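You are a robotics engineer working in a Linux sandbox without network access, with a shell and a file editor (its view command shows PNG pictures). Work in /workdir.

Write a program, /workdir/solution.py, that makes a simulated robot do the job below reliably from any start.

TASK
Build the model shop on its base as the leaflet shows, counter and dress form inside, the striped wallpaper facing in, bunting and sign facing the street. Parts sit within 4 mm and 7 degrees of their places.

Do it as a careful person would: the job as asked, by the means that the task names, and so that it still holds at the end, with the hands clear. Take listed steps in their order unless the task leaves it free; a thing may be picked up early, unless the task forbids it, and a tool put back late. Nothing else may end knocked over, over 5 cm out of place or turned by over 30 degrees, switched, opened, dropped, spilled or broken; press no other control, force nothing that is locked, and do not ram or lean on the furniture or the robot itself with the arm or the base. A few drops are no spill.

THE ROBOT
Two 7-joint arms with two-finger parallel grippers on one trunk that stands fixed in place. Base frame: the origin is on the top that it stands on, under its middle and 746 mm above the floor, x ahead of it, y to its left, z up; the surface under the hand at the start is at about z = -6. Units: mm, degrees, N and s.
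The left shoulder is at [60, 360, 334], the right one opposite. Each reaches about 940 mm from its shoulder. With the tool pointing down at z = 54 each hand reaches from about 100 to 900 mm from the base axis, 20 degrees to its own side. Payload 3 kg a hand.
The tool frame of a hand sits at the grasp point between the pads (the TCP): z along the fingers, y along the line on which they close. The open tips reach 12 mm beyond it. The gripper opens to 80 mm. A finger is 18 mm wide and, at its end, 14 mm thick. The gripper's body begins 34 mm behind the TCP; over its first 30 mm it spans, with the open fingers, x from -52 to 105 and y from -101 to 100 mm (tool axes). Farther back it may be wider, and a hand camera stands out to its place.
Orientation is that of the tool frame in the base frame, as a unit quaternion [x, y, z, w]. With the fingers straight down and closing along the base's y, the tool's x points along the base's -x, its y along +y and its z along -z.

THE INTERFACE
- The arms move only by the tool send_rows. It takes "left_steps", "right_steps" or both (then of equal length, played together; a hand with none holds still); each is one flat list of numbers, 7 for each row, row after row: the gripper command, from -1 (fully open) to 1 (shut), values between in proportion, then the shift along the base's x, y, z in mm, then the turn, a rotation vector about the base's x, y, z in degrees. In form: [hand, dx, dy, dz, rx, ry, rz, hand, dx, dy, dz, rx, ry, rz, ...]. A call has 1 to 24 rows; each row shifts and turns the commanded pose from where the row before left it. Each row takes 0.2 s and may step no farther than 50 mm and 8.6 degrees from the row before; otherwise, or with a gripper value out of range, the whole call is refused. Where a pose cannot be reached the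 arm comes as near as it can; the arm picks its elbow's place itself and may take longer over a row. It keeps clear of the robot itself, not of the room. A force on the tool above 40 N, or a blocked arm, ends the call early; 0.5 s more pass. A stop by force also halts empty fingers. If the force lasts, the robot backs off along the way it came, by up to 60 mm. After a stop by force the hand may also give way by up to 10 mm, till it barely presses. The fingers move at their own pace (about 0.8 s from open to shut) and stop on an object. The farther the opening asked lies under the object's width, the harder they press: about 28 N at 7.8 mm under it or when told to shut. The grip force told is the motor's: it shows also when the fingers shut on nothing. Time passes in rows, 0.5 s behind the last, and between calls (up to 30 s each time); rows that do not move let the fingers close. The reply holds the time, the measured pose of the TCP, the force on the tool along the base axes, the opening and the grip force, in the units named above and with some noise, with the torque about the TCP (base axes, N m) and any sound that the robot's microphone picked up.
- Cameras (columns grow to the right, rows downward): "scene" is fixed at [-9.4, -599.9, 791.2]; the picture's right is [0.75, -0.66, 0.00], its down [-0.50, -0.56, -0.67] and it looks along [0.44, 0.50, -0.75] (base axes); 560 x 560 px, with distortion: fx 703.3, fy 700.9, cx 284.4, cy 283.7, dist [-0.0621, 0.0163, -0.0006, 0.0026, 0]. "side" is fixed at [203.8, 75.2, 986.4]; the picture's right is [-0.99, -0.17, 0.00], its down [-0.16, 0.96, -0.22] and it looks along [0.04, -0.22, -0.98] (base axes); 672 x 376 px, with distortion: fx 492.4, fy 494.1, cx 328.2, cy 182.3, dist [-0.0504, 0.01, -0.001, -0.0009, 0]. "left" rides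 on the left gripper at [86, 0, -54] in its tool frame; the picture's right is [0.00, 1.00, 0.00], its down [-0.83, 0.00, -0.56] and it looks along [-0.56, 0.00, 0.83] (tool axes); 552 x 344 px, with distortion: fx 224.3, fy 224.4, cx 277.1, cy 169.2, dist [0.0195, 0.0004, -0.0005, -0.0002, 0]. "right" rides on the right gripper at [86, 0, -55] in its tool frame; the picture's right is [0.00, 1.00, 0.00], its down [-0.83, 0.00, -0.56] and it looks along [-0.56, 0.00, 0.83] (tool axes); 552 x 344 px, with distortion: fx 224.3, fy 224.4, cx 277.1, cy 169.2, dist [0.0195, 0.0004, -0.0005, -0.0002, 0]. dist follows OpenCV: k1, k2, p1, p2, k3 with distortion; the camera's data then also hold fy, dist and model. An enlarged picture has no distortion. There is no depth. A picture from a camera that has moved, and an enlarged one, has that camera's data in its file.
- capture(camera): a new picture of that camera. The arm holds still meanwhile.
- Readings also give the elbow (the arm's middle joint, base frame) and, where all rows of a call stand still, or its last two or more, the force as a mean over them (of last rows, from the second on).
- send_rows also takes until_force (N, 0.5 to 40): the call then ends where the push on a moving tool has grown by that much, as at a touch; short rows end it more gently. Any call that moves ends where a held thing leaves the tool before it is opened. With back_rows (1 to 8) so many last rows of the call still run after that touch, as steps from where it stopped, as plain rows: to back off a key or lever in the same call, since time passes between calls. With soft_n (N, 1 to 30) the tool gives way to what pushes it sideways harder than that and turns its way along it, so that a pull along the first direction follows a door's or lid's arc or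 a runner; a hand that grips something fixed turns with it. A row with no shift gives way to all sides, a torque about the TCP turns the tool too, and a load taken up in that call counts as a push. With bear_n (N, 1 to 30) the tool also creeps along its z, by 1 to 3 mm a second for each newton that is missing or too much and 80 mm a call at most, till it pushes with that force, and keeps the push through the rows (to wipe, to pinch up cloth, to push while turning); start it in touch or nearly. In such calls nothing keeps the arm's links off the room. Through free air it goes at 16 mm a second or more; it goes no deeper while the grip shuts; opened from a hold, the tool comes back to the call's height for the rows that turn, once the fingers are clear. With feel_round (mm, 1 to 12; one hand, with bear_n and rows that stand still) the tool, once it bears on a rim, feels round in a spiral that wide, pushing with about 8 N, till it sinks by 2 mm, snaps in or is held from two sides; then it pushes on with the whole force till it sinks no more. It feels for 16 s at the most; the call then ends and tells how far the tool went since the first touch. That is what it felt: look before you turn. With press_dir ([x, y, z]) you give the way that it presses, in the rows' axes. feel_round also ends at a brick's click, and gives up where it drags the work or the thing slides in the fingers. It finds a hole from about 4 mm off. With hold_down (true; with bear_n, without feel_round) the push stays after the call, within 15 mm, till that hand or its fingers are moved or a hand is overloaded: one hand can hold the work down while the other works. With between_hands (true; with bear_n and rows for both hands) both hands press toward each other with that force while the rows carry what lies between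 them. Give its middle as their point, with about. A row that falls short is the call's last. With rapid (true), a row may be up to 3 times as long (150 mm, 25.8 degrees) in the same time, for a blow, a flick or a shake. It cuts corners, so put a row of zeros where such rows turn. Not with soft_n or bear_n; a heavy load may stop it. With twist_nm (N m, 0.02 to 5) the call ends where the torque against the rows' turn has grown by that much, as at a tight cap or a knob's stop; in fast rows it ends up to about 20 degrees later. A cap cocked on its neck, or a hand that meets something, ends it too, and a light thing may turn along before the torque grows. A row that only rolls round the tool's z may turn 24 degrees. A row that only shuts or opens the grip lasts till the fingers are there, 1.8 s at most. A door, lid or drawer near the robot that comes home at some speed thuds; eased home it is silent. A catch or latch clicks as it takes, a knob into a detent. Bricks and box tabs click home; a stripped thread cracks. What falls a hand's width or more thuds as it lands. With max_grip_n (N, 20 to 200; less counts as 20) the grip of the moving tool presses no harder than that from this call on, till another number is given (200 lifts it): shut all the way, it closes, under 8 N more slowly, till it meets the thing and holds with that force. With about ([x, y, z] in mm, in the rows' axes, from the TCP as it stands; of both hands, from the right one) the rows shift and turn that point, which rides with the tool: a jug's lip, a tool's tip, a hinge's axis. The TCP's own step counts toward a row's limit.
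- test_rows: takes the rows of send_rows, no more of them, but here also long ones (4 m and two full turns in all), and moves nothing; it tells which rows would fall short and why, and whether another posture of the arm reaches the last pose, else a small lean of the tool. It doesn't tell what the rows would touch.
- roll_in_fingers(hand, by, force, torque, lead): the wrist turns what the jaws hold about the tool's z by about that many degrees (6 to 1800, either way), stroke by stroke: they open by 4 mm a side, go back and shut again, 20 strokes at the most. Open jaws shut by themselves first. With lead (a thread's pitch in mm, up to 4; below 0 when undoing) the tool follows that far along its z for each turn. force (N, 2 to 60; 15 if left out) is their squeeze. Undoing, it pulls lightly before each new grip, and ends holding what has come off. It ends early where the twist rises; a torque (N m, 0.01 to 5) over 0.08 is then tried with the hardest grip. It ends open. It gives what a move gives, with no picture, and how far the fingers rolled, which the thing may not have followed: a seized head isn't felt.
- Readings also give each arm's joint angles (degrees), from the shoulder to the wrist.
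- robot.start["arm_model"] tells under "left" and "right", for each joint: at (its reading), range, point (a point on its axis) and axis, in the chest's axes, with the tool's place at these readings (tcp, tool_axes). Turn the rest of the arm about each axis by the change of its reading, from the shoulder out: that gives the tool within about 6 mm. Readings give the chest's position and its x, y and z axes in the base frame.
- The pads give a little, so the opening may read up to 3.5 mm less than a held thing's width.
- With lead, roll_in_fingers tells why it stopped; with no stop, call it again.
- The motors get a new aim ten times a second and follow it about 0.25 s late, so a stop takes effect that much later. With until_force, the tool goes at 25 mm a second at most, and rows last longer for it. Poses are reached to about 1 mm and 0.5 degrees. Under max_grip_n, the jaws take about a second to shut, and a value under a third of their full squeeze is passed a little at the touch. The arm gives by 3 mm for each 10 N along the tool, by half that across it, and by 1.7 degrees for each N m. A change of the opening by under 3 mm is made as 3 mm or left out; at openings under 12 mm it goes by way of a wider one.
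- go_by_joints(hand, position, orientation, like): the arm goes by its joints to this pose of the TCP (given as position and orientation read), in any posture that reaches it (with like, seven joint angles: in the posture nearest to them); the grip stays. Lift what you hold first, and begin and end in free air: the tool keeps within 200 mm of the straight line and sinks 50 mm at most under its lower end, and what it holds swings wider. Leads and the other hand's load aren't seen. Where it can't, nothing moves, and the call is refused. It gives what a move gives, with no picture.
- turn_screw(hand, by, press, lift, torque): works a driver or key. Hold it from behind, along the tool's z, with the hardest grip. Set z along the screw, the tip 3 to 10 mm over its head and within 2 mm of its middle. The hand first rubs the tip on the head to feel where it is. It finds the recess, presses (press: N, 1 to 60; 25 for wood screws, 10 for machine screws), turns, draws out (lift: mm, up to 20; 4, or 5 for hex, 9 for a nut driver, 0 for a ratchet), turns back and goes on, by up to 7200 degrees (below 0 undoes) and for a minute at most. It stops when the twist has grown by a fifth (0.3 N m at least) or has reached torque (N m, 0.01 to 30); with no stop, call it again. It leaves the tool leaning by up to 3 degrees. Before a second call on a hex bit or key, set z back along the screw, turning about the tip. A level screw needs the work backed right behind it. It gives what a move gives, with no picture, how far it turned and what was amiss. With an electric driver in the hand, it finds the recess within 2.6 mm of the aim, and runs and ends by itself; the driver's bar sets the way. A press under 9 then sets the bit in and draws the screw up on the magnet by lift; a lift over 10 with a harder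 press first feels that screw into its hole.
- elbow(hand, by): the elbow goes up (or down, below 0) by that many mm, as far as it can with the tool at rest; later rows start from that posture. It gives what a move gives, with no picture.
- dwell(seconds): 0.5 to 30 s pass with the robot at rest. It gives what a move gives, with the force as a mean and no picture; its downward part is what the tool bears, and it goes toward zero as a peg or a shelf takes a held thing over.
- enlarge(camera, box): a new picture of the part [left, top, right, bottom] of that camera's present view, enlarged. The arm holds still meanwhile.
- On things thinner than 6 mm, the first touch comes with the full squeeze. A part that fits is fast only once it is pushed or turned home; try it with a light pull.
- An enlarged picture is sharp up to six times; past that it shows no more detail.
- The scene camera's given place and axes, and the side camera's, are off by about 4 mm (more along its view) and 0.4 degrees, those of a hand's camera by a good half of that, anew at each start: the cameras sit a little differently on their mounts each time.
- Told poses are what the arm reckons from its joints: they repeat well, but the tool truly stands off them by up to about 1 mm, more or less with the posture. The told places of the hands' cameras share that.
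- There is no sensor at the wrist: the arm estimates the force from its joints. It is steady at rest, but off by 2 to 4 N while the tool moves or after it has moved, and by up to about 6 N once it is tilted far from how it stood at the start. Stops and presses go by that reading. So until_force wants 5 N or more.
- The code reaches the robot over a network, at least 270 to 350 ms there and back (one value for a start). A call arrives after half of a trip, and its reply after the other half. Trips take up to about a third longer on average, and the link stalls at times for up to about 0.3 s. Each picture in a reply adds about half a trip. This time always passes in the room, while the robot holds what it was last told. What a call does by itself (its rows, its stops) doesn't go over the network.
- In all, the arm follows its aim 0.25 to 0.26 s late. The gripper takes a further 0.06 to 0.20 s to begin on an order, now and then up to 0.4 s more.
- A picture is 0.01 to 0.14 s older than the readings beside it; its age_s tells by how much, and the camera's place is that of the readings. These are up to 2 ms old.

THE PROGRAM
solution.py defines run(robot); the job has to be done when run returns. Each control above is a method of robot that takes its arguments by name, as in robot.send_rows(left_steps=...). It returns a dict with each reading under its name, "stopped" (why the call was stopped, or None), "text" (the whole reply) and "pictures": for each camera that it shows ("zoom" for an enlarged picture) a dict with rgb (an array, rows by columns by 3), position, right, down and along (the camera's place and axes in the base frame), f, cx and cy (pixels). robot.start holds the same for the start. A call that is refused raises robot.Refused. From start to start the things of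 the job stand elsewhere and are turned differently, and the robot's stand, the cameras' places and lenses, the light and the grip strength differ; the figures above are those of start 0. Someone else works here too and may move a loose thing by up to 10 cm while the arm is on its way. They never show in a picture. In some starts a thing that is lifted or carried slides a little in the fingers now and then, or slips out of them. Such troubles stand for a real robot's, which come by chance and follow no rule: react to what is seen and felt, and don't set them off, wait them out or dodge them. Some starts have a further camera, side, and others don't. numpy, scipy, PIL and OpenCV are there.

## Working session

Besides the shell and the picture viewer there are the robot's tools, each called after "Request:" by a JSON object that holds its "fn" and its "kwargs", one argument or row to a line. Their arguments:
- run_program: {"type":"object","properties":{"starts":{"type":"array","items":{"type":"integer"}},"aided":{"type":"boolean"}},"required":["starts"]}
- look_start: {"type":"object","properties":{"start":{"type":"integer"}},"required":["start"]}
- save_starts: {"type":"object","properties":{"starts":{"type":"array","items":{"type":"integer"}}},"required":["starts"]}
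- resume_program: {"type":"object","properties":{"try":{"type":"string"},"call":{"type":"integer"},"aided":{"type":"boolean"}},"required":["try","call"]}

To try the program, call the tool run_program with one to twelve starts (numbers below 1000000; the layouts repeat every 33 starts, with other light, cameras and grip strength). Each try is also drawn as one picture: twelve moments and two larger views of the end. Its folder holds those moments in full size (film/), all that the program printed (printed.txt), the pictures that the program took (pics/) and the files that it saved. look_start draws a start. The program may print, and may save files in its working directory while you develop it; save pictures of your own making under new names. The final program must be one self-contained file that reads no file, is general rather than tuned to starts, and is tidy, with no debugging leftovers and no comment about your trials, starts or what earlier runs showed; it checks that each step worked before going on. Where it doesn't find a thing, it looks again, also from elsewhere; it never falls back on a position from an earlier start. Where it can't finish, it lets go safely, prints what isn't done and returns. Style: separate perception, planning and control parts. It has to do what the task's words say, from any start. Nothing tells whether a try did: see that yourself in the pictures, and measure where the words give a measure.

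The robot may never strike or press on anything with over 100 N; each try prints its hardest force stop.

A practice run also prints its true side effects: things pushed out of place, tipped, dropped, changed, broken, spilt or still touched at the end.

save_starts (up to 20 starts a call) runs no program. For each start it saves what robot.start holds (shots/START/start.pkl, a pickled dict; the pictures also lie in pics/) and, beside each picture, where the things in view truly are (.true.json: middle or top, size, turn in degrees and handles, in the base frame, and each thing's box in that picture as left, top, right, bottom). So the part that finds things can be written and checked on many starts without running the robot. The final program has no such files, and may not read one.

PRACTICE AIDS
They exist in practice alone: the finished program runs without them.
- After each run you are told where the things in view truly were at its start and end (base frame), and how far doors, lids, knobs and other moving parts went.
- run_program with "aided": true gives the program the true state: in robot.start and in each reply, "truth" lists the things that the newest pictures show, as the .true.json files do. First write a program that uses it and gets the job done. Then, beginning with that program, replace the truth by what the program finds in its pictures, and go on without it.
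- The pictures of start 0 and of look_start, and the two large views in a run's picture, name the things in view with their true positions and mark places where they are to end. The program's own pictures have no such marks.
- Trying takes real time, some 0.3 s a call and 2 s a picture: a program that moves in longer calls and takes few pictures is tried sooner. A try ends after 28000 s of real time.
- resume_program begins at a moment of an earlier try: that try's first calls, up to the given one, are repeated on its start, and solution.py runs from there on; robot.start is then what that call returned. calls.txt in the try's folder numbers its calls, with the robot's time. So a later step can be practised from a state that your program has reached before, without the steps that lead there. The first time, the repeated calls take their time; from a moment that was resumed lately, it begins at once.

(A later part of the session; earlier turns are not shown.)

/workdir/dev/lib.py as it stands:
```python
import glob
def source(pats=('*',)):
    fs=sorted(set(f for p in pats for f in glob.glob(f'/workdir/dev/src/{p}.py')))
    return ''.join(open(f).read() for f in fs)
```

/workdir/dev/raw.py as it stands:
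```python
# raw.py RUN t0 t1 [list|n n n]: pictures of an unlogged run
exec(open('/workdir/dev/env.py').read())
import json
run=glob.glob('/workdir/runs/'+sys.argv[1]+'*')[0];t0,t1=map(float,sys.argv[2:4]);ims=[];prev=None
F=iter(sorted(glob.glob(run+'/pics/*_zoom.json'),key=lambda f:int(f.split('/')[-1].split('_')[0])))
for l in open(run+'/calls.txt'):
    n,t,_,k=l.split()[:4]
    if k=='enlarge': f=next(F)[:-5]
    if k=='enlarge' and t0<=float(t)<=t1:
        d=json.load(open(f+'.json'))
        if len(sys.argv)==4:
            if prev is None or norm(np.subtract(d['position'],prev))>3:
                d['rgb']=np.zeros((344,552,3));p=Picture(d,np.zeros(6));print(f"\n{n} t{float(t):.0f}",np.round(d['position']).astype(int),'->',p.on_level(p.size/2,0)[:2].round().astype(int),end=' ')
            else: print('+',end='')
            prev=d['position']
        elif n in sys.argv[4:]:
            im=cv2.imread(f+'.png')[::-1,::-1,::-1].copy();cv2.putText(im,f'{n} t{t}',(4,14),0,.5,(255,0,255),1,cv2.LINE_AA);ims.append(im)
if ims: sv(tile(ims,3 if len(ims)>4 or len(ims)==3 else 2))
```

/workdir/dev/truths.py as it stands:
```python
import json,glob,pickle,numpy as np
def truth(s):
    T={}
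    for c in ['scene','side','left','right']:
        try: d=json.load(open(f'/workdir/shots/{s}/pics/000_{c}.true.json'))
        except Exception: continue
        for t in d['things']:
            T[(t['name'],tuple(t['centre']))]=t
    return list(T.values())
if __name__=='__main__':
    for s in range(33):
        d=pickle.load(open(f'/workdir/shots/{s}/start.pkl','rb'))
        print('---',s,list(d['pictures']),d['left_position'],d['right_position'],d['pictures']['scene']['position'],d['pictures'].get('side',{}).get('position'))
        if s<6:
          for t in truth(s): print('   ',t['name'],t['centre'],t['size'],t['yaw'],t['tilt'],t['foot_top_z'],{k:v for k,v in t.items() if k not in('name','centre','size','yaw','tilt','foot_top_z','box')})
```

```bash
cd /workdir && cat dev/src/80_job.py dev/src/34_find.py
```

```text
# =============================================================================
# The job
# =============================================================================

ATTEMPTS = 10
AWKWARD = 9.0


class Builder:
    """Decides what to do next, and what to do when a step goes wrong."""

    def __init__(self, robot):
        self.rig, self.world = Rig(robot), World()
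        self.planner = Planner(self.world)
        self.mover = Mover(self.rig, self.world)
        self.eyes = Eyes(self.rig, self.world, self.planner, self.mover)
        self.hands = Hands(self.rig, self.world, self.planner, self.mover, self.eyes)

    def build(self):
        """Take the leaflet's steps in their order."""
        for hand in OTHER:
            self.mover.rise(hand, 380)
        self.insist(self.eyes.survey)
        parts = self.world.parts
        roof = parts.index(self.world.things["roof"])
        self.insist(self.fit, parts[0])
        with suppress(Trouble):
            self.insist(self.make_room)
        self.insist(self.empty_hands)
        for stage in (parts[:roof], parts[roof:]):
            for part in stage:
                self.insist(self.advance, part)
            self.insist(self.check, stage)

    def finish(self):
        """Set down what a hand still holds, and take the hands clear."""
        with suppress(Trouble):
            self.insist(self.empty_hands)
        for hand in OTHER:
            with suppress(Trouble):
                self.mover.park(hand)

    def insist(self, step, *arguments):
        """Take a step again and again, each time after seeing what stood in its way."""
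        trouble = None
        for _ in range(ATTEMPTS):
            try:
                self.hands.withdraw()
                if isinstance(trouble, Lost) and not getattr(trouble.thing, "hold", None):
                    self.eyes.search(trouble.thing)
                if isinstance(trouble, Blocked):
                    trouble.part.hold.setbacks += 1
                    self.eyes.inspect(trouble.part)
                step(*arguments)
                return
            except Trouble as caught:
                note("TROUBLE", caught)  #DBG
                trouble, access, self.hands.access = caught.with_traceback(None), self.hands.access, None
                if access and not isinstance(trouble, Dropped):
                    self.planner.mishaps.append((access.hand, access.target))
        raise trouble

    def choose(self, plans, part):
        if not plans:
            raise Trouble(f"no hand has a way to move the {part.name}")
        return plans[0]

    def carry(self, part, plans):
        """Bring a part to the goal of the best plan."""
        plan = self.choose(plans, part)
        note("====", part.name, plan.place.hand, plan.cost, "lean", np.degrees(np.arcsin(-plan.grip[2, 0])), "to", plan.goal.support and plan.goal.support.name)  #DBG
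        if not part.hold:
            self.hands.pick(part, plan)
        HOOK("carry", self, part, plan)  #DBG
        self.hands.put(part, plan)

    def slide(self, slide):
        """Clear a slide's way, slide the thing, and see where it and what it rubbed on have got to."""
        thing = slide.thing
        swept = Boxes(slide.way @ thing.box().poses, np.repeat(thing.box().halves, len(slide.way), 0))
        for part in slide.blockers:
            self.carry(part, self.planner.set_aside(part, swept))
        slide.blockers = []
        note("==== slide", thing.name, (slide.way[-1] - slide.way[0])[:2, 3], turn_between(slide.way[0], slide.way[-1])[2])  #DBG
        self.hands.slide(slide, self.choose(self.planner.pulls(slide), thing))
        for board in (self.world.base, self.world.rack):
            if board is not thing and tool_gap(blocks([board]), thing.box(), slide.way).min() < 3:
                self.eyes.search(board)
        self.eyes.search(thing)
        if norm(thing.corners() - thing.box().moved(slide.way[0]).corners()).max() < 8:
            raise Trouble(f"the {thing.name} does not slide")

    def stopovers(self, part):
        """Ways to set a part down where it can be taken anew."""
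        return self.planner.plans(part, self.world.berth(part)) if part.berth else self.planner.set_aside(part)

    def advance(self, last):
        """Seat the parts up to this one, and so again any earlier one that has come off."""
        parts = self.world.parts
        for part in parts[:parts.index(last) + 1]:
            if not (part.placed or part.hold):
                self.empty_hands()
            self.fit(part)

    def fit(self, part):
        """Seat a part: by way of a better place, or of the other hand, where it has to be taken differently."""
        bettered = False
        for _ in range(8):
            if part.placed:
                return
            plans = self.planner.plans(part, self.world.seat(part))
            awkward = not plans or plans[0].cost > AWKWARD or part.hold and part.hold.setbacks > 1
            if awkward and not (bettered or part.carrier) and (ways := self.stopovers(part)):
                self.carry(part, ways)
                bettered = True
            elif plans:
                self.carry(part, plans)
            elif part.hold:
                self.regrip(part)
            elif part.tilt < 3 and (slide := self.planner.base_slide()):
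                self.slide(slide)
            else:
                self.rescue(part)
        raise Trouble(f"the {part.name} does not get to its seat")

    def regrip(self, part):
        """Get a part out of a grip in which it cannot be stood up."""
        plans = self.planner.handovers(part)
        if plans and plans[0].cost < 2 * AWKWARD:
            note("==== handover", part.name, plans[0].pick.hand, plans[0].cost)  #DBG
            self.hands.hand_over(part, plans[0])
        else:
            note("==== rescue-lay", part.name)  #DBG
            self.hands.lay_down(part, self.choose(self.planner.lay_downs(part), part))
            self.eyes.search(part)

    def rescue(self, part):
        """Take up a part that cannot be taken as it should be, or draw it free where that fails."""
        plans = self.planner.rescues(part) if part.tilt > 3 or part.shape is not ROOF else []
        if part.loose and (not plans or part.fumbles > 2) and (slide := self.planner.freeing_slide(part)):
            part.fumbles = 0
            self.slide(slide)
        elif plans:
            note("==== rescue", part.name, plans[0].pick.hand, plans[0].cost, plans[0].width, plans[0].grip[:3, 3].round())  #DBG
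            part.fumbles += 1
            self.hands.pick(part, plans[0])
            part.fumbles = 0
        else:
            note("NOWAY")  #DBG
            raise Lost(part)

    def check(self, parts):
        """See that the parts are still seated, and seat again any that were found not to be."""
        self.advance(parts[-1])
        self.eyes.review(parts)

    def empty_hands(self):
        """Set down what the hands hold."""
        for part in filter(None, map(self.world.held, OTHER)):
            if ways := self.stopovers(part):
                self.carry(part, ways)
            else:
                self.hands.lay_down(part, self.choose(self.planner.lay_downs(part), part))

    def make_room(self):
        """Slide the base to where all seats are in reach, and clear away parts that the shop would hem in."""
        self.empty_hands()
        if slide := self.planner.base_slide():
            self.slide(slide)
        for part in self.planner.hemmed_in():
            if ways := self.planner.set_aside(part):
                self.carry(part, ways)


def run(robot):
    robot = Spy(robot)  #DBG
    builder = Builder(robot)
    try:
        builder.build()
    except Trouble as trouble:
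        HOOK("stuck", builder.eyes, [])  #DBG
        missing = ", ".join(part.name for part in builder.world.parts if not part.placed)
        print(f"Not done, since {trouble}. Not seated: {missing or 'none that is known of'}.")
    report(builder, robot)  #DBG
    builder.finish()

# =============================================================================
# Perception: finding things
# =============================================================================

FAINT_EDGE = 0.01
OUTLINE_POINTS = 48
BATCH = 30000
ON_LEVEL, ANY_WAY = np.array([1, 1, 0, 0, 0, 1]), np.ones(6)
ARM_ERROR = (0.5, 0.5, 0.5, 0, 0, 0)
PRINT_CONTRAST = 0.04
# How far, in radians about x, y and z, a part may lean from a stance: on a corner, or on one of its edges.
LEAN_SPREADS = [(0.15, 0.15, 0), (0.6, 0.6, 0), (0.6, 0, 0), (0, 0.6, 0)]
SPHERE = np.array([(np.sqrt(1 - z * z) * np.cos(2.4 * k), np.sqrt(1 - z * z) * np.sin(2.4 * k), z)
                   for k, z in enumerate(np.linspace(-1, 1, 300))], np.float32)


def stitched(tiles):
    """One picture from enlarged parts of the same view."""
    focal = tiles[0].focal
    low = np.min([-tile.centre * focal / tile.focal for tile in tiles], 0)
    high = np.max([(tile.size - tile.centre) * focal / tile.focal for tile in tiles], 0)
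    whole = copy.copy(tiles[0])
    whole.centre, whole.size = -low, (high - low).astype(int)
    rays = np.float32((np.stack(np.meshgrid(*map(np.arange, whole.size)), -1) - whole.centre) / focal)
    total = weight = 1e-6
    for tile in tiles:
        pixels = rays * np.float32(tile.focal) + np.float32(tile.centre)
        share = np.clip(np.minimum(pixels + 1, np.float32(tile.size) - pixels), 0, 30).prod(-1)[..., None]
        total, weight = total + share * tile.sample(tile.rgb, pixels), weight + share
    whole.rgb = np.round(total / weight).astype(np.uint8)
    return whole


def best_first(sightings):
    return sorted(sightings, key=first, reverse=True)


def ranking(scores, places):
    """Indices from the best score down, with a handicap for each better one at nearly the same place."""
    cells = np.floor(places / 25) @ (1e6, 1e3, 1)
    order = np.lexsort((-scores, cells))
    rivals = np.arange(len(order)) - np.searchsorted(cells[order], cells[order])
    return order[np.argsort(0.03 * np.log1p(rivals) - scores[order])]


@cache
def outline(shape, direction):
    """Short pieces of the edges that are seen from one of the SPHERE's directions: their starts, then their ends."""
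    edges = edges_facing(shape, 500 * SPHERE[direction])
    spread = np.cumsum(norm(np.cross(edges.along, SPHERE[direction])))
    edges = edges[np.searchsorted(spread, (np.arange(OUTLINE_POINTS) + 0.5) * spread[-1] / OUTLINE_POINTS)]
    return np.float32(np.r_[edges.points, edges.points + edges.along])


class Evidence:
    """The edges in a picture of a level, apart from those that known blocks hide or explain.

    Each pixel holds the cosine and sine of twice its edge's direction, by the edge's clearness, so that
    clutter without a common direction sums to nothing.
    """

    def __init__(self, picture, level, known):
        self.picture, self.camera, self.blurred = picture, picture.camera, {}
        self.density = picture.focal / norm(picture.on_level(picture.size / 2, level) - self.camera[:3, 3])
        edges = sum((down - 1j * right) ** 2 for down, right in picture.slopes()) / 3
        slope = np.sqrt(np.abs(edges)) + 1e-6
        ridge = np.maximum(slope - cv2.GaussianBlur(slope, (0, 0), 3.0), 0) ** 2
        edges *= ridge / (cv2.dilate(ridge, np.ones((3, 3))) + FAINT_EDGE ** 2) / slope ** 2
        ticks = [np.linspace(2, end - 3, int(end / self.density / 2.5)) for end in picture.size]
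        coarse, hiders = np.dstack(np.meshgrid(*ticks)), picture.robot + known
        hidden = [hiders.hide(self.camera[:3, 3], row, 1) for row in picture.on_level(coarse, level)]
        self.open = cv2.resize(1 - np.float32(hidden), tuple(picture.size))
        self.edges = np.dstack([edges.real, edges.imag]).astype(np.float32) * self.open[..., None]

    def field(self, blur):
        """The edges, spread by that many mm, and as a third channel how much the lack of one counts."""
        if blur not in self.blurred:
            self.blurred, spread = {}, max(blur * self.density, 1.0)
            edges = cv2.GaussianBlur(self.edges, (0, 0), spread) * np.float32(np.hypot(1.2, spread))
            edges *= (self.open / np.maximum(norm(edges), 1))[..., None]
            self.blurred[blur] = np.dstack([edges, np.maximum(self.open, 0.25)])
        return self.blurred[blur]

    def votes(self, thing, poses, blur):
        """For each pose, how much of the thing's outline lies on edges, and how much of it is in view."""
        seen = np.float32(inverse(self.camera) @ poses)
        turns, origins = seen[:, :3, :3], seen[:, None, :3, 3]
        eyes = -(origins @ turns)[:, 0] - thing.box().poses[0, :3, 3]
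        directions, index = np.unique((np.float32(eyes) @ SPHERE.T).argmax(1), return_inverse=True)
        pieces = np.array([outline(thing.shape, k) for k in directions])
        points = np.float32(pieces * thing.scale)[index] @ turns.transpose(0, 2, 1) + origins
        starts, ends = np.split((points[..., 0] + 1j * points[..., 1]) / np.maximum(points[..., 2], 1), 2, axis=1)
        pixels = np.complex64(starts * self.picture.focal + complex(*self.picture.centre))
        along = (ends - starts) ** 2
        found = cv2.remap(self.field(blur), pixels.real, pixels.imag, cv2.INTER_NEAREST)
        agree = (found[..., 0] * along.real + found[..., 1] * along.imag) / (np.abs(along) + 1e-12)
        return agree.mean(1), found[..., 2].mean(1)

    def colours(self, points):
        """The sum of the colours at each row of points, as far as they are in view."""
        pixels = self.picture.project(points)
        shown = self.picture.inside(pixels) * self.picture.sample(self.open, pixels)
        return (self.picture.sample(self.picture.rgb, pixels) * shown[..., None]).sum(1)


@cache
def stances(shape):
    """The turns at which a shape can rest on a level; upright first."""
    points = shape.rings.reshape(-1, 3) - (shape.top + shape.bottom) / 2 * UP
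    found = [np.eye(4)]
    for axis in np.eye(3)[:1 if shape.round else 2]:
        tilts = [pose(0, 0, 0, *axis * angle) for angle in range(190 if shape.round else 360)]
        heights = np.array([-apply(tilt, points)[:, 2].min() for tilt in tilts])
        found += [tilts[k] for k in range(8, len(tilts) - 8) if heights[k] <= heights[k - 8:k + 9].min()]
    return np.array(found)


def settled(shape, T):
    """The pose, taken to a stance if it is near one; a round shape is spun so that its x is level."""
    down = T[:3, :3] @ max(stances(shape)[:, 2, :3], key=lambda up: up @ T[2, :3])
    middle, tilt = pose(*apply(T, (shape.top + shape.bottom) / 2 * UP)), angle_between(down, UP)
    if np.radians(tilt) * max(shape.top, *shape.half) < 3:
        T = middle @ pose(0, 0, 0, *unit(np.cross(down, UP)) * tilt) @ inverse(middle) @ T
    return T @ pose(rz=np.degrees(np.arctan2(-T[2, 0], T[2, 1])) * shape.round)


def print_contrast(part, picture, blockers):
    """The side of a panel that a picture shows, and how strongly pink and pale take turns along it; None if unseen."""
    eye = picture.camera[:3, 3]
    facing = unit(eye - part.middle) @ part.pose[:3, 1]
    along = np.arange(6 - part.shape.half[0], part.shape.half[0] - 6, 0.5)
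    heights = part.shape.top - np.arange(4) - (4 if part.shape.top > WALL_HEIGHT else 10)
    points = apply(part.pose, part.scale * np.array([[(x, 2 * np.sign(facing), z) for x in along] for z in heights]))
    pixels = picture.project(points)
    shown = (picture.inside(pixels) & ~(picture.robot + blockers).hide(eye, points, 1)).all(0)
    if abs(facing) < 0.35 or shown.mean() < 0.4:
        return None
    light = picture.sample(picture.smooth_light(), pixels).mean(0)[shown] + 0.01
    redness = np.log(light[:, 0] / light[:, 1])
    return np.sign(facing), np.median(np.abs(redness - ndimage.gaussian_filter1d(redness, 12)))


class Finder:
    """Finds things in a set of pictures."""

    def __init__(self, world, pictures):
        self.world, self.pictures, self.random = world, pictures, np.random.default_rng(0)

    def strewn(self, thing, turns, area, count, tips=0):
        """Batches of poses of a thing at rest in an area (two opposite corners), at one of the turns and any heading.

        In every other batch it leans on what it barely overlaps, and does not lie on it. It gets so many random
        tips, of which it keeps those that bring it lower.
        """
        random, middle = self.random, thing.box().poses[0]
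        rim = thing.shape.rings.reshape(-1, 3) * thing.scale - middle[:3, 3]
        relief, probes = self.world.relief(thing), random.dirichlet(np.full(len(rim), 2 / len(rim)), 30) @ rim

        def heights(turns, places, overlap):
            points = probes @ turns.swapaxes(1, 2)
            depths = -(turns[:, 2] @ rim.T).min(1)
            clear = np.maximum(points[..., 2] + depths[:, None] - 2 * thing.box().halves.min(), 0)
            rests = np.sort(at_cells(relief, points[..., :2] + places[:, None]) - clear)
            return depths + np.maximum(rests[:, -overlap], self.world.table)

        for overlap in np.resize((1, 5), count // BATCH):
            poses, places = turns[random.integers(len(turns), size=BATCH)], random.uniform(*area, (BATCH, 2))
            turned = Rotation.from_rotvec(random.uniform(0, 2 * np.pi, (BATCH, 1)) * UP).as_matrix() @ poses[:, :3, :3]
            high = heights(turned, places, overlap)
            for _ in range(tips):
                tipped = Rotation.from_rotvec(random.normal(0, (0.15, 0.15, 0), (BATCH, 3))).as_matrix() @ turned
                lower = (trial := heights(tipped, places, overlap)) < high
                turned[lower], high[lower] = tipped[lower], trial[lower]
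            poses[:, :3] = np.dstack([turned, np.c_[places, high]])
            yield poses @ inverse(middle)

    def likeness(self, thing, poses, evidence, blur):
        """How well the pictures bear out each pose of a thing, with the largest of its riders."""
        riders = sorted(self.world.riders(thing), key=lambda part: -part.shape.half[0])[:3]
        votes = np.zeros((2, len(poses)))
        for member in [thing, *riders]:
            own = poses if member is thing else poses @ self.world.offset(member, thing)
            for view in evidence:
                near = np.flatnonzero(view.picture.inside(view.picture.project(own[:, :3, 3]), -300))
                for start in range(0, len(near), 4000):
                    chunk = near[start:start + 4000]
                    votes[:, chunk] += view.votes(member, own[chunk], blur)
        return votes[0] / (votes[1] + 0.3 * (1 + len(riders)))

    def possible(self, thing, poses, evidence):
        """Which poses show the thing's hue and keep out of the other things; a board may have shoved parts aside."""
        world, box = self.world, thing.box()
        others = world.others(thing) if isinstance(thing, Part) else world.boards(thing)
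        panels = blocks(part for part in world.parts if part.shape.flat and part not in (thing, *world.riders(thing)))
        fits = (tool_gap(others, box, poses) > -10) & (panels.distances((poses @ box.poses)[:, :3, 3]) > 0.5).all(1)
        if thing.shape.hue is not None:
            heights = np.linspace(0.15, 0.85, 6)[:, None] * thing.shape.top * thing.scale
            colours = sum(view.colours(poses[:, None, :3, 3] + heights * poses[:, None, :3, 2]) for view in evidence)
            hue, saturation, _ = cv2.cvtColor(np.float32([colours]), cv2.COLOR_RGB2HSV)[0].T
            fits &= (np.abs(wrap(hue - thing.shape.hue)) < 40) & (saturation > 0.25)
        return fits

    def climb(self, thing, batches, evidence, blur, freedom):
        """The likeliest poses near the given ones that differ from each other, with their likeness; the best first."""
        middle, size = thing.box().poses[0], norm(thing.box().halves[0])
        poses, scores = np.empty((0, 4, 4)), []
        for batch in batches:
            poses, scores = np.r_[poses, batch], np.r_[scores, self.likeness(thing, batch, evidence, blur)]
            order = ranking(scores, (poses @ middle)[:, :3, 3])[:10000]
            poses, scores = poses[order], scores[order]
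        if not len(poses) or not len(poses := poses[self.possible(thing, poses, evidence)]):
            return []
        for count, blur in zip(np.geomspace(1500, 100, 15).astype(int), np.geomspace(blur, 1, 3).repeat(5)):
            trials = np.repeat([poses[:count] @ middle], 10, 0)
            nudges = self.random.normal(0, 0.7 * blur, (9, trials.shape[1], 6)) * freedom
            turns = Rotation.from_rotvec(nudges[..., 3:].reshape(-1, 3) / size).as_matrix()
            trials[1:, :, :3, :3] = turns.reshape(9, -1, 3, 3) @ trials[1:, :, :3, :3]
            trials[1:, :, :3, 3] += nudges[..., :3]
            trials = trials @ inverse(middle)
            scores = self.likeness(thing, trials.reshape(-1, 4, 4), evidence, blur).reshape(10, -1)
            order = ranking(scores.max(0), (trials[0] @ middle)[:, :3, 3])
            poses, scores = trials[scores.argmax(0)[order], order], scores.max(0)[order]
        marks = np.c_[poses[:, :3, 3], size * poses[:, :3, 2], size * poses[:, :3, 0] * bool(thing.shape.holes)]
        distinct = []
        for k in np.flatnonzero(self.possible(thing, poses, evidence)):
            if all(norm(marks[k] - marks[other]) > 10 for other in distinct):
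                distinct.append(k)
        return list(zip(scores[distinct], poses[distinct]))

    def fitted(self, thing, T, freedom):
        """(share of its edges that are met, less where most are hidden; pose) of a thing fitted from the pose T."""
        world = self.world.imagined()
        twin = world.things[thing.name]
        world.move(twin, T)
        blockers, middle = world.blockers(twin), pose(*twin.middle)
        fit = fit_pose(twin, self.pictures, freedom * (3, 3, 3, 6, 6, 6), blockers, (3, 2, 1.2, 1.2), middle)
        fit.met = [met for picture in self.pictures
                   for met in fit_pose(copy.copy(twin), [picture], ARM_ERROR, blockers, (1.5, 0.7), middle).met]
        in_view = sum(map(len, fit.met)) / (sum(len(visible_edges(twin, picture)) for picture in self.pictures) + 1)
        return fit.share * (1 if thing.shape.holes else min(in_view / 0.6, 1)), twin.pose

    def sightings(self, thing, batches, freedom=ANY_WAY, guesses=()):
        """(merit, pose) of where a thing may be, near the poses in the batches or at the guesses; the best first."""
        world, blur = self.world, np.clip(norm(thing.box().halves[0]) / 14, 2, 6)
        known = blocks(part for part in world.parts
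                       if part is not thing and not part.shape.holes and part not in world.riders(thing))
        if world.mapped:
            known += world.backdrop.moved(pose(20))
        evidence = [Evidence(picture, world.table, known) for picture in self.pictures]
        likeliest, found = self.climb(thing, batches if evidence else [], evidence, blur, freedom)[:8], []
        for likeness, T in likeliest + [(0, T) for T in guesses]:
            share, T = self.fitted(thing, T, freedom)
            found.append((share + max(likeness, *self.likeness(thing, T[None], evidence, 1.0)) / 2, T))
        return best_first(found)

    def upright(self, thing, area):
        """Sightings of a thing that stands on its foot."""
        return self.sightings(thing, self.strewn(thing, stances(thing.shape)[:1], area, 150000), ON_LEVEL)

    def anyhow(self, thing, area, count, guesses=()):
        """Sightings of a thing that may stand, lie, lean or stick in one of its holes; count sets the effort."""
        HOOK({60000: "close", 270000: "wide", 810000: "all"}[count], self, self.pictures, thing, area)  #DBG
        if not isinstance(thing, Part):
            return self.upright(thing, area)
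        level = stances(thing.shape)
        thickness = np.ptp(level[:, 2, :3] @ thing.shape.rings.reshape(-1, 3).T, axis=1)
        lying = level[thickness < thickness.min() + 1]
        leaning = level[self.random.integers(len(level), size=20000)]
        tilts = self.random.normal(0, self.random.choice(LEAN_SPREADS, len(leaning)))
        leaning[:, :3, :3] = Rotation.from_rotvec(tilts).as_matrix() @ leaning[:, :3, :3]
        found = best_first(self.sightings(thing, self.strewn(thing, level, area, count), ON_LEVEL)
                           + self.sightings(thing, self.strewn(thing, lying, area, count, tips=8))
                           + self.sightings(thing, self.strewn(thing, leaning, area, 2 * count)))
        guesses = [*guesses, *(goal.pose(goal.turns[0]) for goal in self.world.sockets(thing))]
        end_for_end = pose(z=(thing.shape.top + TAB * thing.shape.flat) * thing.scale, rx=180)
        seeds = [*guesses, *(T @ turn for _, T in found[:5] for turn in (np.eye(4), end_for_end))]
        return best_first(found + self.sightings(thing, [np.repeat([T], 20, 0) for T in seeds], guesses=guesses))
```

```bash
cd /workdir && awk '$2>270 && $2<420' runs/069_start231/calls.txt | cut -c1-150 | head -90
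```

```text
132 272.1 s send_rows
133 274.5 s send_rows
134 274.8 s enlarge
135 275.5 s enlarge
136 276.9 s send_rows
137 280.8 s send_rows
138 283.0 s send_rows
139 284.6 s send_rows
140 286.3 s send_rows
141 288.5 s send_rows
142 288.9 s enlarge
143 289.4 s enlarge
144 291.6 s send_rows
145 293.8 s go_by_joints
146 294.1 s test_rows
147 294.4 s enlarge
148 296.6 s send_rows
149 297.0 s enlarge
150 299.5 s send_rows
151 299.8 s enlarge
152 301.4 s send_rows
153 303.2 s send_rows
154 304.9 s send_rows
155 307.1 s send_rows
156 309.2 s go_by_joints
157 311.5 s go_by_joints
158 312.0 s enlarge
159 312.6 s enlarge
160 313.2 s test_rows
161 314.2 s send_rows
162 317.8 s send_rows
163 320.4 s send_rows
164 320.8 s enlarge
165 321.4 s enlarge
166 322.8 s send_rows
167 327.8 s send_rows
168 329.4 s send_rows
169 331.0 s send_rows
170 332.9 s send_rows
171 333.2 s enlarge
172 333.7 s enlarge
173 335.6 s send_rows
174 337.7 s go_by_joints
175 339.9 s go_by_joints
176 342.1 s go_by_joints
177 342.4 s test_rows
178 342.8 s enlarge
179 344.8 s send_rows
180 345.1 s enlarge
181 345.6 s enlarge
182 348.1 s send_rows
183 348.4 s enlarge
184 348.9 s enlarge
185 350.6 s send_rows
186 352.4 s send_rows
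187 354.0 s send_rows
188 356.2 s send_rows
189 358.4 s go_by_joints
190 360.2 s go_by_joints
191 361.6 s send_rows
192 363.8 s go_by_joints
193 366.1 s go_by_joints
194 368.1 s go_by_joints
195 370.3 s go_by_joints
196 370.6 s enlarge
197 371.2 s enlarge
198 371.6 s enlarge
199 372.1 s enlarge
200 372.6 s enlarge
201 373.1 s enlarge
202 376.6 s go_by_joints
203 377.0 s enlarge
204 377.5 s enlarge
205 378.0 s enlarge
206 378.4 s enlarge
207 378.9 s enlarge
208 379.5 s enlarge
209 386.0 s go_by_joints
210 386.3 s enlarge
211 386.8 s enlarge
212 387.3 s enlarge
213 387.8 s enlarge
214 388.3 s enlarge
215 388.8 s enlarge
216 389.2 s enlarge
217 389.7 s enlarge
218 413.0 s go_by_joints
219 413.3 s enlarge
220 416.4 s go_by_joints
221 416.7 s enlarge
```

```bash
cd /workdir && python3 dev/raw.py 069_start231 340 1100 | head -80; cat dev/env.py; ls dev
```

```text
178 t343 [464 176 264] -> [359  83] 
180 t345 [464 176 166] -> [480  78] +
183 t348 [464 177 129] -> [481  89] +
196 t371 [480 149 319] -> [401 157] +++++
203 t377 [406  29 338] -> [368 -23] +++++
210 t386 [523 -76 318] -> [602 -62] +++++++
219 t413 [538 106 292] -> [604 -76] 
221 t417 [459 -44 250] -> [639 -47] 
223 t420 [591 -46 291] -> [574 -50] 
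225 t432 [532 106 198] -> [614 -94] 
227 t436 [461 -67 245] -> [636 -70] 
229 t439 [593 -68 286] -> [576 -72] 
231 t452 [537 141 186] -> [613 -42] 
233 t456 [466 -32 233] -> [632 -34] 
236 t463 [598 -34 273] -> [579 -34] 
239 t475 [540  64 277] -> [ 596 -152] 
241 t478 [450 -60 276] -> [670 -63] 
244 t483 [ 536 -186  277] -> [598  29] 
248 t496 [361 109 428] -> [-72 197] +++++++++++++++
266 t510 [ 392 -131  428] -> [ 21 118] +++++++++++++++
285 t527 [ 441 -291  430] -> [   2 -205] +++++++++++++++
302 t538 [ 330 -551  429] -> [ -50 -320] +++++++++++++++
321 t583 [596 275 282] -> [571 275] 
323 t586 [462 277 242] -> [630 274] 
325 t590 [530 102 194] -> [615 313] 
328 t604 [640 344 284] -> [573 314] 
331 t610 [456 300 254] -> [639 294] 
333 t613 [532 148 296] -> [586 327] 
335 t625 [607 306 265] -> [584 317] 
337 t628 [473 310 224] -> [632 308] 
339 t632 [528  99 208] -> [618 327] 
342 t645 [539 125 261] -> [600 -36] 
344 t648 [461 -25 221] -> [616 -27] 
346 t651 [ 537 -177  262] -> [601 -12] 
350 t665 [388 129 318] -> [307 113] +++++++
359 t673 [420  -7 338] -> [ 417 -146] +++++++++++
372 t685 [557 -43 318] -> [636  11] +++++++
381 t714 [406 175 246] -> [461  19] 
383 t718 [355 -43 246] -> [480  72] 
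385 t725 [575   4 246] -> [414  54] 
387 t738 [510 105 243] -> [632 -10] 
389 t741 [505 -86 243] -> [630  19] 
392 t748 [598   5 283] -> [591   8] 
395 t760 [519  55 234] -> [639 -47] 
397 t765 [ 514 -135  234] -> [640 -40] 
400 t773 [608 -45 274] -> [611 -43] 
403 t785 [536 102 247] -> [593 -49] 
405 t789 [ 486 -116  247] -> [593  -4] 
408 t798 [631 -71 277] -> [550 -30] 
411 t813 [259  32 428] -> [ 475 -359] +++++++++++++++
429 t826 [ 289 -209  428] -> [ 504 -597] +++++++++++++++
448 t843 [ 340 -370  429] -> [ 555 -759] +++++++++++++++
465 t854 [ 230 -630  430] -> [  297 -1075] +++++++++++++++
484 t900 [530  92 238] -> [581 -46] 
486 t904 [ 480 -127  238] -> [580 -29] 
488 t911 [639 -58 268] -> [558 -43] 
490 t922 [536  46 228] -> [589 -88] 
492 t926 [ 485 -172  228] -> [579 -75] 
495 t935 [ 630 -127  258] -> [562 -88] 
499 t950 [ 103 -584  303] -> [ 140 -594] 
501 t954 [ -30 -717  213] -> [ 176 -552] 
503 t957 [ 278 -650  212] -> [  -9 -527] 
506 t970 [262 -32 273] -> [ 119 -313] 
509 t976 [ 117 -684  273] -> [ 114 -364] 
511 t979 [ 440 -459  274] -> [ 137 -343] 
515 t997 [ 496 -209  194] -> [ 647 -102] 
518 t1004 [ 651 -105  254] -> [ 600 -104] 
525 t1035 [ 375 -139  212] -> [ 443 -122] 
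527 t1038 [ 375 -137  108] -> [ 433 -123] 
529 t1041 [ 375 -137   72] -> [ 423 -126] 
535 t1051 [ 406 -247  212] -> [ 448 -106] +
538 t1056 [497  57 259] -> [ 376 -335] +
546 t1071 [ 405 -247   75] -> [ 420 -198] 
552 t1080 [ 405 -247  212] -> [ 427 -181] +
557 t1089 [ 526 -102  289] -> [ 626 -104] import sys,time,pickle,glob,os;sys.path.insert(0,'/workdir/dev')
from lib import source
from truths import truth
exec(source());exec(open('/workdir/dev/tw.py').read())
HOOK=lambda *a:None
np.set_printoptions(suppress=True,linewidth=150,precision=2)
if os.path.exists("/workdir/tmp/m.png"): os.remove("/workdir/tmp/m.png")
def sv(im,n='m'): cv2.imwrite(f'/workdir/tmp/{n}.png',np.ascontiguousarray(im[...,::-1]))
def tile(ims,cols):
    h=max(i.shape[0] for i in ims);w=max(i.shape[1] for i in ims);o=np.zeros((h*((len(ims)+cols-1)//cols),w*cols,3),np.uint8)
    for k,i in enumerate(ims): o[k//cols*h:k//cols*h+i.shape[0],k%cols*w:k%cols*w+i.shape[1]]=i
    return o
def plan_view(W,extra=(),k=.75):
    im=np.full((int(1200*k),int(750*k),3),255,np.uint8);uv=lambda P:np.int32(np.c_[P[:,0],450-P[:,1]]*k)
    m=cv2.resize(np.uint8(W.room.T[::-1]<=0),(int(700*k),int(1200*k)),interpolation=0)>0;im[:,:m.shape[1]][m]=(225,225,225)
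    def bx(B,c,t=1):
        for i in range(len(B.poses)): cv2.polylines(im,[cv2.convexHull(uv(B[i:i+1].corners()))],True,c,t)
    bx(W.backdrop.moved(pose(26)),(200,120,0));bx(W.strays,(255,0,0));bx(COLUMNS,(0,0,0));bx(blocks(W.things.values()),(0,0,255))
    for e in extra: bx(e,(0,160,0))
    for t in W.parts:
        if t.loose: cv2.putText(im,t.name[:5],tuple(map(int,uv(t.middle[None])[0]+(8,0))),0,.35,(160,0,160))
    return im[int(130*k):int(1120*k)]
def last(run,kind=None):
    for f in sorted(glob.glob(f'/workdir/runs/{run}/look*.pkl'),key=lambda f:-int(f.split('look')[1][:-4])):
        r=look(f)
        if kind in(None,r[3]['kind']): LOG['truth']=r[3]['truth'];return r
b.sh
ba2.py
ba_base.py
base.py
bench.py
bench.sh
bench2.py
cases.pkl
cases.py
chk.py
cl.py
corner.py
cs.py
drift.py
e_build.py
e_drop.py
e_drop5.py
e_fine.py
e_probe.py
e_probe2.py
e_probe3.py
e_profile.py
e_spike.py
e_survey.py
e_truth.py
e_two.py
e_wig.py
ed.py
env.py
ex.py
feas.py
feas.sh
feas2.py
geo.py
kin0.py
lev.py
lg.py
lg.sh
lib.py
lk.py
mapall.py
mapv.py
mem.sh
mk.py
mont.py
names.py
pics.py
plot.py
plotlay.py
pushes.py
raw.py
raw2.py
seatmap.py
show.py
src
src_bak32
src_bak41
src_bak43
src_bak51
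src_bak53
src_bak62
src_bak69
src_old1
sub.py
surveys.pkl
sv.py
t_find.py
truths.py
tw.py
why.py
```

```bash
cd /workdir && python3 dev/raw.py 069_start231 340 1100 178 381 383 385 && cp tmp/m.png tmp/m1.png; cat dev/src/20_world.py dev/src/10_kit.py; cat dev/raw2.py
```

```text
# =============================================================================
# The world, as far as it is known
# =============================================================================

CARD_LEAN = 31.0
NEAREST_LEAFLET = 450.0
STRAY_HEIGHT = 18.0
CELL = 5
CELLS = np.moveaxis(np.mgrid[0:700:CELL, -750:450:CELL, 0:1][..., 0], 0, -1).astype(float)
ROBOT_FEET = Boxes.spanning((-100, 160, -460, -260, -20, 0), (-100, 160, 260, 460, -20, 0), (-55, 55, -55, 55, -20, 0))
COLUMNS = Boxes.spanning((-100, 115, -415, -305, 0, 400), (-100, 115, 305, 415, 0, 400), (-60, 20, -30, 30, 0, 400))
# The bounds within which the arms stay, short of the room's walls.
WALLS = Boxes.spanning((700, 900, -1500, 1500, -50, 1500), (150, 900, 500, 900, -50, 1500),
                       (-1000, 150, 522, 900, -50, 1500), (-1000, -260, -1500, 1500, -50, 1500))
WORK_MIDDLE = np.array([350.0, -150.0])


def at_cells(values, points):
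    """Of values for the CELLS, those under the points."""
    rows, columns = np.moveaxis(np.int32((points[..., :2] - CELLS[0, 0, :2]) / CELL + 0.5), -1, 0)
    return values[rows.clip(0, len(values) - 1), columns.clip(0, len(values.T) - 1)]


def backdrop(bands):
    """The leaflets, which lean back from their feet at (x, from y, to y), and the walls beyond."""
    boxes = WALLS
    for x, low, high in bands:
        boxes += Boxes.spanning((0, 200, low, high, -50, 315)).moved(pose(x, ry=CARD_LEAN))
    return boxes


def blocks(things):
    """Blocks for those of the things whose poses are known."""
    return sum((thing.box().moved(thing.pose) for thing in things if thing.pose is not None), Boxes.spanning())


@dataclass
class Goal:
    """A place for a part: in the frame of its support or, with none, on the bare table."""
    support: Thing
    place: np.ndarray
    turns: tuple
    entry: float = 0.0
    sidestep: float = 0.0

    def pose(self, turn=0.0):
        return (self.support.pose if self.support else np.eye(4)) @ self.place @ pose(rz=turn)


class World:
    """What is known of the table and of the things on it.

    strays: blocks for low things that are not of the kit; suspects: blocks for where a missing thing may be.
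    room: the bare table round each of the CELLS.
    """

    def __init__(self):
        self.table = -6.0
        self.backdrop = backdrop([(470, -1500, 1500)])
        self.strays = self.suspects = Boxes.spanning()
        self.room = np.full(CELLS.shape[:2], np.inf)
        self.base, self.rack = Thing("base", BASE), Thing("rack", RACK)
        self.parts = kit_parts()
        self.things = {thing.name: thing for thing in [self.base, self.rack, *self.parts]}

    @property
    def mapped(self):
        return np.isfinite(self.room[0, 0])

    def set_scale(self, scale):
        for thing in self.things.values():
            thing.scale = scale

    def seat(self, part):
        """Where the part belongs."""
        return Goal(self.things[part.support], pose(*np.multiply(part.seat, part.scale)), part.turns,
                    part.entry * part.scale, part.sidestep)

    def berth(self, part):
        return Goal(self.rack, pose(*np.multiply(part.berth, part.scale)),
                    part.turns if part.shape.round else (0, 180), part.entry * part.scale)

    def sockets(self, part):
        goals = [self.seat(part)] + ([self.berth(part)] if part.berth else [])
        return [goal for goal in goals if goal.support.pose is not None]

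    def seated_pose(self, part):
        return self.seat(part).pose(part.turns[0])

    def riders(self, thing):
        """The parts that stand in or on this thing."""
        near = [part for part in self.parts if part.carrier == thing.name]
        return near + [rider for part in near for rider in self.riders(part)]

    def board_under(self, thing):
        """The base, rack or roof that a thing stands in, or else the thing itself."""
        while isinstance(thing, Part) and thing.carrier and thing.shape is not ROOF:
            thing = self.things[thing.carrier]
        return thing

    def held(self, hand):
        return next((part for part in self.parts if part.hold and part.hold.hand == hand), None)

    def offset(self, rider, thing):
        """A rider's pose in the frame of the thing; until the rack is found, its riders are as they were packed."""
        if isinstance(thing, Part):
            return self.seat(rider).place
        return self.berth(rider).place if thing.pose is None else inverse(thing.pose) @ rider.pose

    def move(self, thing, T):
        """Give a thing a new pose, and take its riders along."""
        for part in self.riders(thing):
            part.pose = T @ self.offset(part, thing)
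        thing.pose = T

    def socket_at(self, part, T):
        """(name of the support, exact pose) of the socket in which a part at this pose stands, or None."""
        for goal in self.sockets(part):
            home = min(map(goal.pose, goal.turns), key=lambda home: norm(turn_between(home, T)))
            if norm((home - T)[:3, 3]) < 3 and norm(turn_between(home, T)[:3 - part.shape.round]) < 6:
                return goal.support.name, goal.pose() if part.shape.round else home
        return None

    def lodge(self, part, T):
        """Note that a part was seen at this pose: in one of its sockets, or loose."""
        part.carrier, T = self.socket_at(part, T) or (None, T)
        self.move(part, T)

    def imagined(self):
        """A copy in which things may be moved about."""
        return copy.deepcopy(self, {id(thing.shape): thing.shape for thing in self.things.values()})

    def suspect(self, thing, T):
        """Keep the hands off a place where a thing may stand with its riders."""
        for member in [thing, *self.riders(thing)]:
            self.suspects += member.box().moved(T if member is thing else T @ self.offset(member, thing))

    def boards(self, without=None):
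        return blocks(board for board in (self.base, self.rack) if board is not without)

    def blockers(self, thing):
        """What may hide this thing."""
        return blocks(part for part in self.parts if part is not thing) + self.boards(thing).moved(pose(z=-0.5))

    def floor(self):
        """What the finger tips may come close to."""
        return Boxes.spanning((-1000, 1000, -1500, 1500, self.table - 100, self.table)) + ROBOT_FEET + self.boards()

    def clutter(self, without=()):
        return self.backdrop + self.strays + self.suspects + blocks(part for part in self.parts if part not in without)

    def others(self, thing=None):
        """Blocks for all that is known of the kit, but for this thing and its riders."""
        own = [thing, *self.riders(thing)] if thing else []
        return blocks(other for other in self.things.values() if other not in own)

    def relief(self, thing):
        """For each of the CELLS, the height on which a thing would come to rest there."""
        heights = np.full(CELLS.shape[:2], self.table)
        for corners in self.others(thing).corners().reshape(-1, 8, 3) if isinstance(thing, Part) else ():
            hull = cv2.convexHull(np.int32(np.round((corners - CELLS[0, 0]) / CELL))[:, 1::-1].copy())
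            heights = np.maximum(heights, cv2.fillConvexPoly(heights.copy(), hull, corners[:, 2].max()))
        return heights

    def room_at(self, points):
        return at_cells(self.room, points)

    def room_round(self, thing):
        """The bare table round a thing as a whole."""
        corners = thing.corners()
        return self.room_at(np.linspace(corners[:, None], corners[None], 13)).min()

    def headroom(self, points):
        """How high the points stay over the low things that may lie beside the bare table."""
        return points[self.room_at(points) < 15, 2].min(initial=np.inf) - self.table - STRAY_HEIGHT

# =============================================================================
# The kit, at its nominal size
# =============================================================================

TAB = 8.5
HOLE_DEPTH = 9.0
WALL_HEIGHT = 70.0
BASE_HEIGHT = 14.0
RACK_HEIGHT = 14.0


class Shape:
    """A solid of stacked rings: circles (radius, z) or rectangles (half length, half width, z).

    holes are the dark rectangles (x, y, length, width) in its top; hue is that of its paint, in degrees.
    """

    def __init__(self, profile, holes=(), hue=None):
        self.round = len(profile[0]) == 2
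        if self.round:
            angles = np.radians(np.arange(0, 360, 15))
            ring = np.c_[np.cos(angles), np.sin(angles)]
            profile = [(r, r, z) for r, z in profile]
        else:
            ring = np.array([(1, 1), (-1, 1), (-1, -1), (1, -1)])
        self.profile, self.holes, self.hue = np.array(profile, float), holes, hue
        self.rings = np.array([np.c_[ring * (hx, hy), np.full(len(ring), z)] for hx, hy, z in profile])
        self.bottom, self.top = self.profile[[0, -1], 2]
        self.half = self.profile[:, :2].max(0)
        self.flat = self.half[1] < 3


def panel(length, tab_length, height=WALL_HEIGHT):
    tab, half = tab_length / 2, length / 2
    return Shape([(tab, 1.8, 0), (tab, 1.8, TAB), (half, 2, TAB), (half, 2, TAB + height)])


BASE = Shape([(95, 58, -BASE_HEIGHT), (95, 58, 0)], holes=[
    (0, 47, 136, 4), (-73, 22, 4, 30), (73, 22, 4, 30), (-48, -3, 40, 4), (28, -3, 80, 4),
    (-30, 26, 30, 16), (28, 20, 14, 14), (-78, -36, 14, 14), (-18, -36, 14, 14), (78, -38, 14, 14)])
RACK = Shape([(82.5, 105, -RACK_HEIGHT), (82.5, 105, 0)], holes=[
    (0, 90, 136, 4), (0, 45, 80, 4), (-40, 0, 40, 4), (45, 0, 30, 4), (-45, -45, 30, 4), (-35, -90, 50, 4),
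    (60, -45, 14, 14), (45, -90, 14, 14)])
ROOF = Shape([(68, 21, 0), (71, 23, 5), (79, 29, 5), (79, 29, 18)], holes=[(-12, -16, 50, 4), (55, 10, 13, 13)])
COUNTER = Shape([(14, 7, 0), (14.9, 7.9, 1), (14.9, 7.9, 27.5), (17, 9, 28.5), (17, 9, 31.5)], hue=172)
CHIMNEY = Shape([(5.5, 5.5, 0), (6.4, 6.4, 1), (6.4, 6.4, 28.5), (8, 8, 29), (8, 8, 32.5)], hue=10)
STAND = Shape([(5.9, 0), (6.9, 1), (6.9, 18), (2.2, 21), (2.2, 41.5), (1, 43.5)], hue=35)
FORM = Shape([(10, 0), (10, 3), (6.5, 14), (9.5, 25), (3, 29), (3, 33)], hue=290)
POT = Shape([(5.9, 0), (6.9, 1), (6.9, 10), (9.4, 24), (5.5, 24.2), (8.6, 28.5), (2.5, 31.8)], hue=8)
LAMP = Shape([(5.9, 0), (6.9, 1), (6.9, 20.5), (2.6, 26.5), (2.6, 65), (4.9, 65), (7.1, 79), (8.3, 79), (0.6, 85.5)])


@dataclass(eq=False)
class Thing:
    """A thing on the table; its frame lies at its foot, that of a board in its top."""
    name: str
    shape: Shape
    pose: np.ndarray = None
    scale: float = 1.0

    def at(self, x=0.0, y=0.0, z=0.0, yaw=0.0):
        """Pose of a place that is given in this thing's nominal measures."""
        return self.pose @ pose(*np.multiply((x, y, z), self.scale), rz=yaw)

    def box(self, rings=None):
        """A block round the thing, or round so many of its lowest rings."""
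        hx, hy, top = self.shape.profile[:rings].max(0)
        return Boxes.spanning(self.scale * np.array([-hx, hx, -hy, hy, self.shape.bottom, top]))

    @property
    def middle(self):
        return apply(self.pose, self.box().poses[0, :3, 3])

    @property
    def tilt(self):
        return angle_between(self.pose[:3, 2], UP)

    @property
    def heading(self):
        """The direction on the table of its length or, where it lies, of its upright."""
        return yaw_of(self.pose @ pose(ry=-90 * (45 < self.tilt < 135)))

    def corners(self, spare=0.0):
        return self.box().moved(self.pose).corners(spare)

    @property
    def placed(self):
        return False

    def vertices(self):
        return apply(self.pose, self.shape.rings.reshape(-1, 3) * self.scale)


@dataclass
class Hold:
    """How a part is held.

    pose: its pose in the tool frame, which began as first; taken: its pose on the table before it was taken up.
    setbacks: how often it has failed to go home from this hold.
    """
    hand: str
    pose: np.ndarray
    width: float
    taken: np.ndarray = None
    setbacks: int = 0

    def __post_init__(self):
        self.first = self.pose


@dataclass(eq=False)
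class Part(Thing):
    """A part of the shop.

    seat: x, y and z of its foot on the thing named in support.
    entry: how deep it goes into that thing, or over it.
    turns: the turns about its upright at which it is seated rightly.
    berth: x, y and z of its foot in the rack, if it has a place there.
    sidestep: how far beside its seat, along y, it comes down past its neighbours.
    pads: (x, z, closing direction, width) of the places where the fingers may take it.
    printed: the side, along y, on which a panel bears its stripes, bunting or letters.
    carrier: the name of the thing that it stands in now.
    fumbles: how often the fingers have failed to take it up where it fell.
    """
    support: str = "base"
    seat: tuple = ()
    entry: float = HOLE_DEPTH
    turns: tuple = (0,)
    berth: tuple = None
    sidestep: float = 0.0
    pads: tuple = ()
    printed: int = 0
    carrier: str = None
    hold: Hold = None
    fumbles: int = 0

    def __post_init__(self):
        if self.berth and self.pose is None:
            self.carrier = "rack"

    @property
    def placed(self):
        return self.carrier == self.support

    @property
    def loose(self):
        return self.pose is not None and not self.hold and not self.carrier

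    @property
    def lies_flat(self):
        return self.shape.flat and abs(self.pose[2, 1]) > 0.99


def kit_parts():
    """The parts in the order of the leaflet's steps."""
    def wall(name, shape, seat, turn, berth, offsets=(0,), z=0.0, **more):
        return Part(name, shape, seat=(*seat, z - TAB), entry=TAB, turns=(turn,), berth=(*berth, -TAB),
                    pads=[(offset, shape.top - 14, 90, 4) for offset in offsets], **more)

    def turned(name, shape, seat, height, width, **more):
        return Part(name, shape, seat=seat, turns=tuple(range(0, 360, 15)),
                    pads=[(0, height, direction, width) for direction in range(0, 180, 15)], **more)

    return [
        Part("counter", COUNTER, seat=(-30, 26, -HOLE_DEPTH), turns=(0, 180),
             pads=[(0, 26, 90, 18), (0, 26, 0, 34), (10, 26, 90, 18), (-10, 26, 90, 18)]),
        turned("stand", STAND, (28, 20, -HOLE_DEPTH), 21, 14),
        turned("dress form", FORM, (0, 0, 30), 25, 18, support="stand", entry=13.5),
        wall("long wall", panel(150, 136), (0, 47), 0, (0, 90), (0, -25, 25), printed=-1),
        wall("left wall", panel(44, 30), (-73, 22), -90, (-45, -45), (0, -10, 10), sidestep=-4, printed=1),
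        wall("right wall", panel(44, 30), (73, 22), 90, (45, 0), (0, -10, 10), sidestep=-4, printed=1),
        wall("window", panel(94, 80), (28, -3), 0, (0, 45), (0, -24, 24), sidestep=-4, printed=-1),
        wall("gate", panel(54, 40), (-48, -3), 0, (-40, 0), (0, -14, 14), sidestep=-5, printed=1),
        Part("roof", ROOF, seat=(0, 22, WALL_HEIGHT - 5), entry=5, pads=[(x, 14, 90, 58) for x in (0, -20, 20)]),
        Part("chimney", CHIMNEY, support="roof", seat=(55, 10, ROOF.top - HOLE_DEPTH), turns=(0, 90, 180, 270),
             pads=[(0, 27, 0, 16), (0, 27, 90, 16)]),
        wall("sign", panel(64, 50, 24), (-12, -16), 0, (-35, -90), (0, -18, 18), ROOF.top, support="roof", printed=-1),
        turned("lamp", LAMP, (78, -38, -HOLE_DEPTH), 78, 16, berth=(45, -90, -HOLE_DEPTH)),
        turned("left pot", POT, (-78, -36, -HOLE_DEPTH), 23.5, 18),
        turned("middle pot", POT, (-18, -36, -HOLE_DEPTH), 23.5, 18),
    ]

# rebuild stitched pictures of an unlogged run
exec(open('/workdir/dev/env.py').read())
import json
def rawpics(run,firsts,mount=np.zeros(6)):
    run=glob.glob('/workdir/runs/'+run+'*')[0]
    F=sorted(glob.glob(run+'/pics/*_zoom.json'),key=lambda f:int(f.split('/')[-1].split('_')[0]))
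    N=[int(l.split()[0]) for l in open(run+'/calls.txt') if 'enlarge' in l];M=dict(zip(N,F));out=[]
    for n in firsts:
        T=[]
        while n in M:
            d=json.load(open(M[n]));d['rgb']=cv2.imread(M[n][:-4]+'png')[...,::-1].copy();p=Picture(d,mount)
            p.tool=p.told@inverse(CAMERA_POSE@pose(rz=90));p.robot=finger_outline(0).moved(p.tool)+COLUMNS;T.append(p);n+=1
        out.append(stitched(T) if len(T)>1 else T[0])
    return out
```

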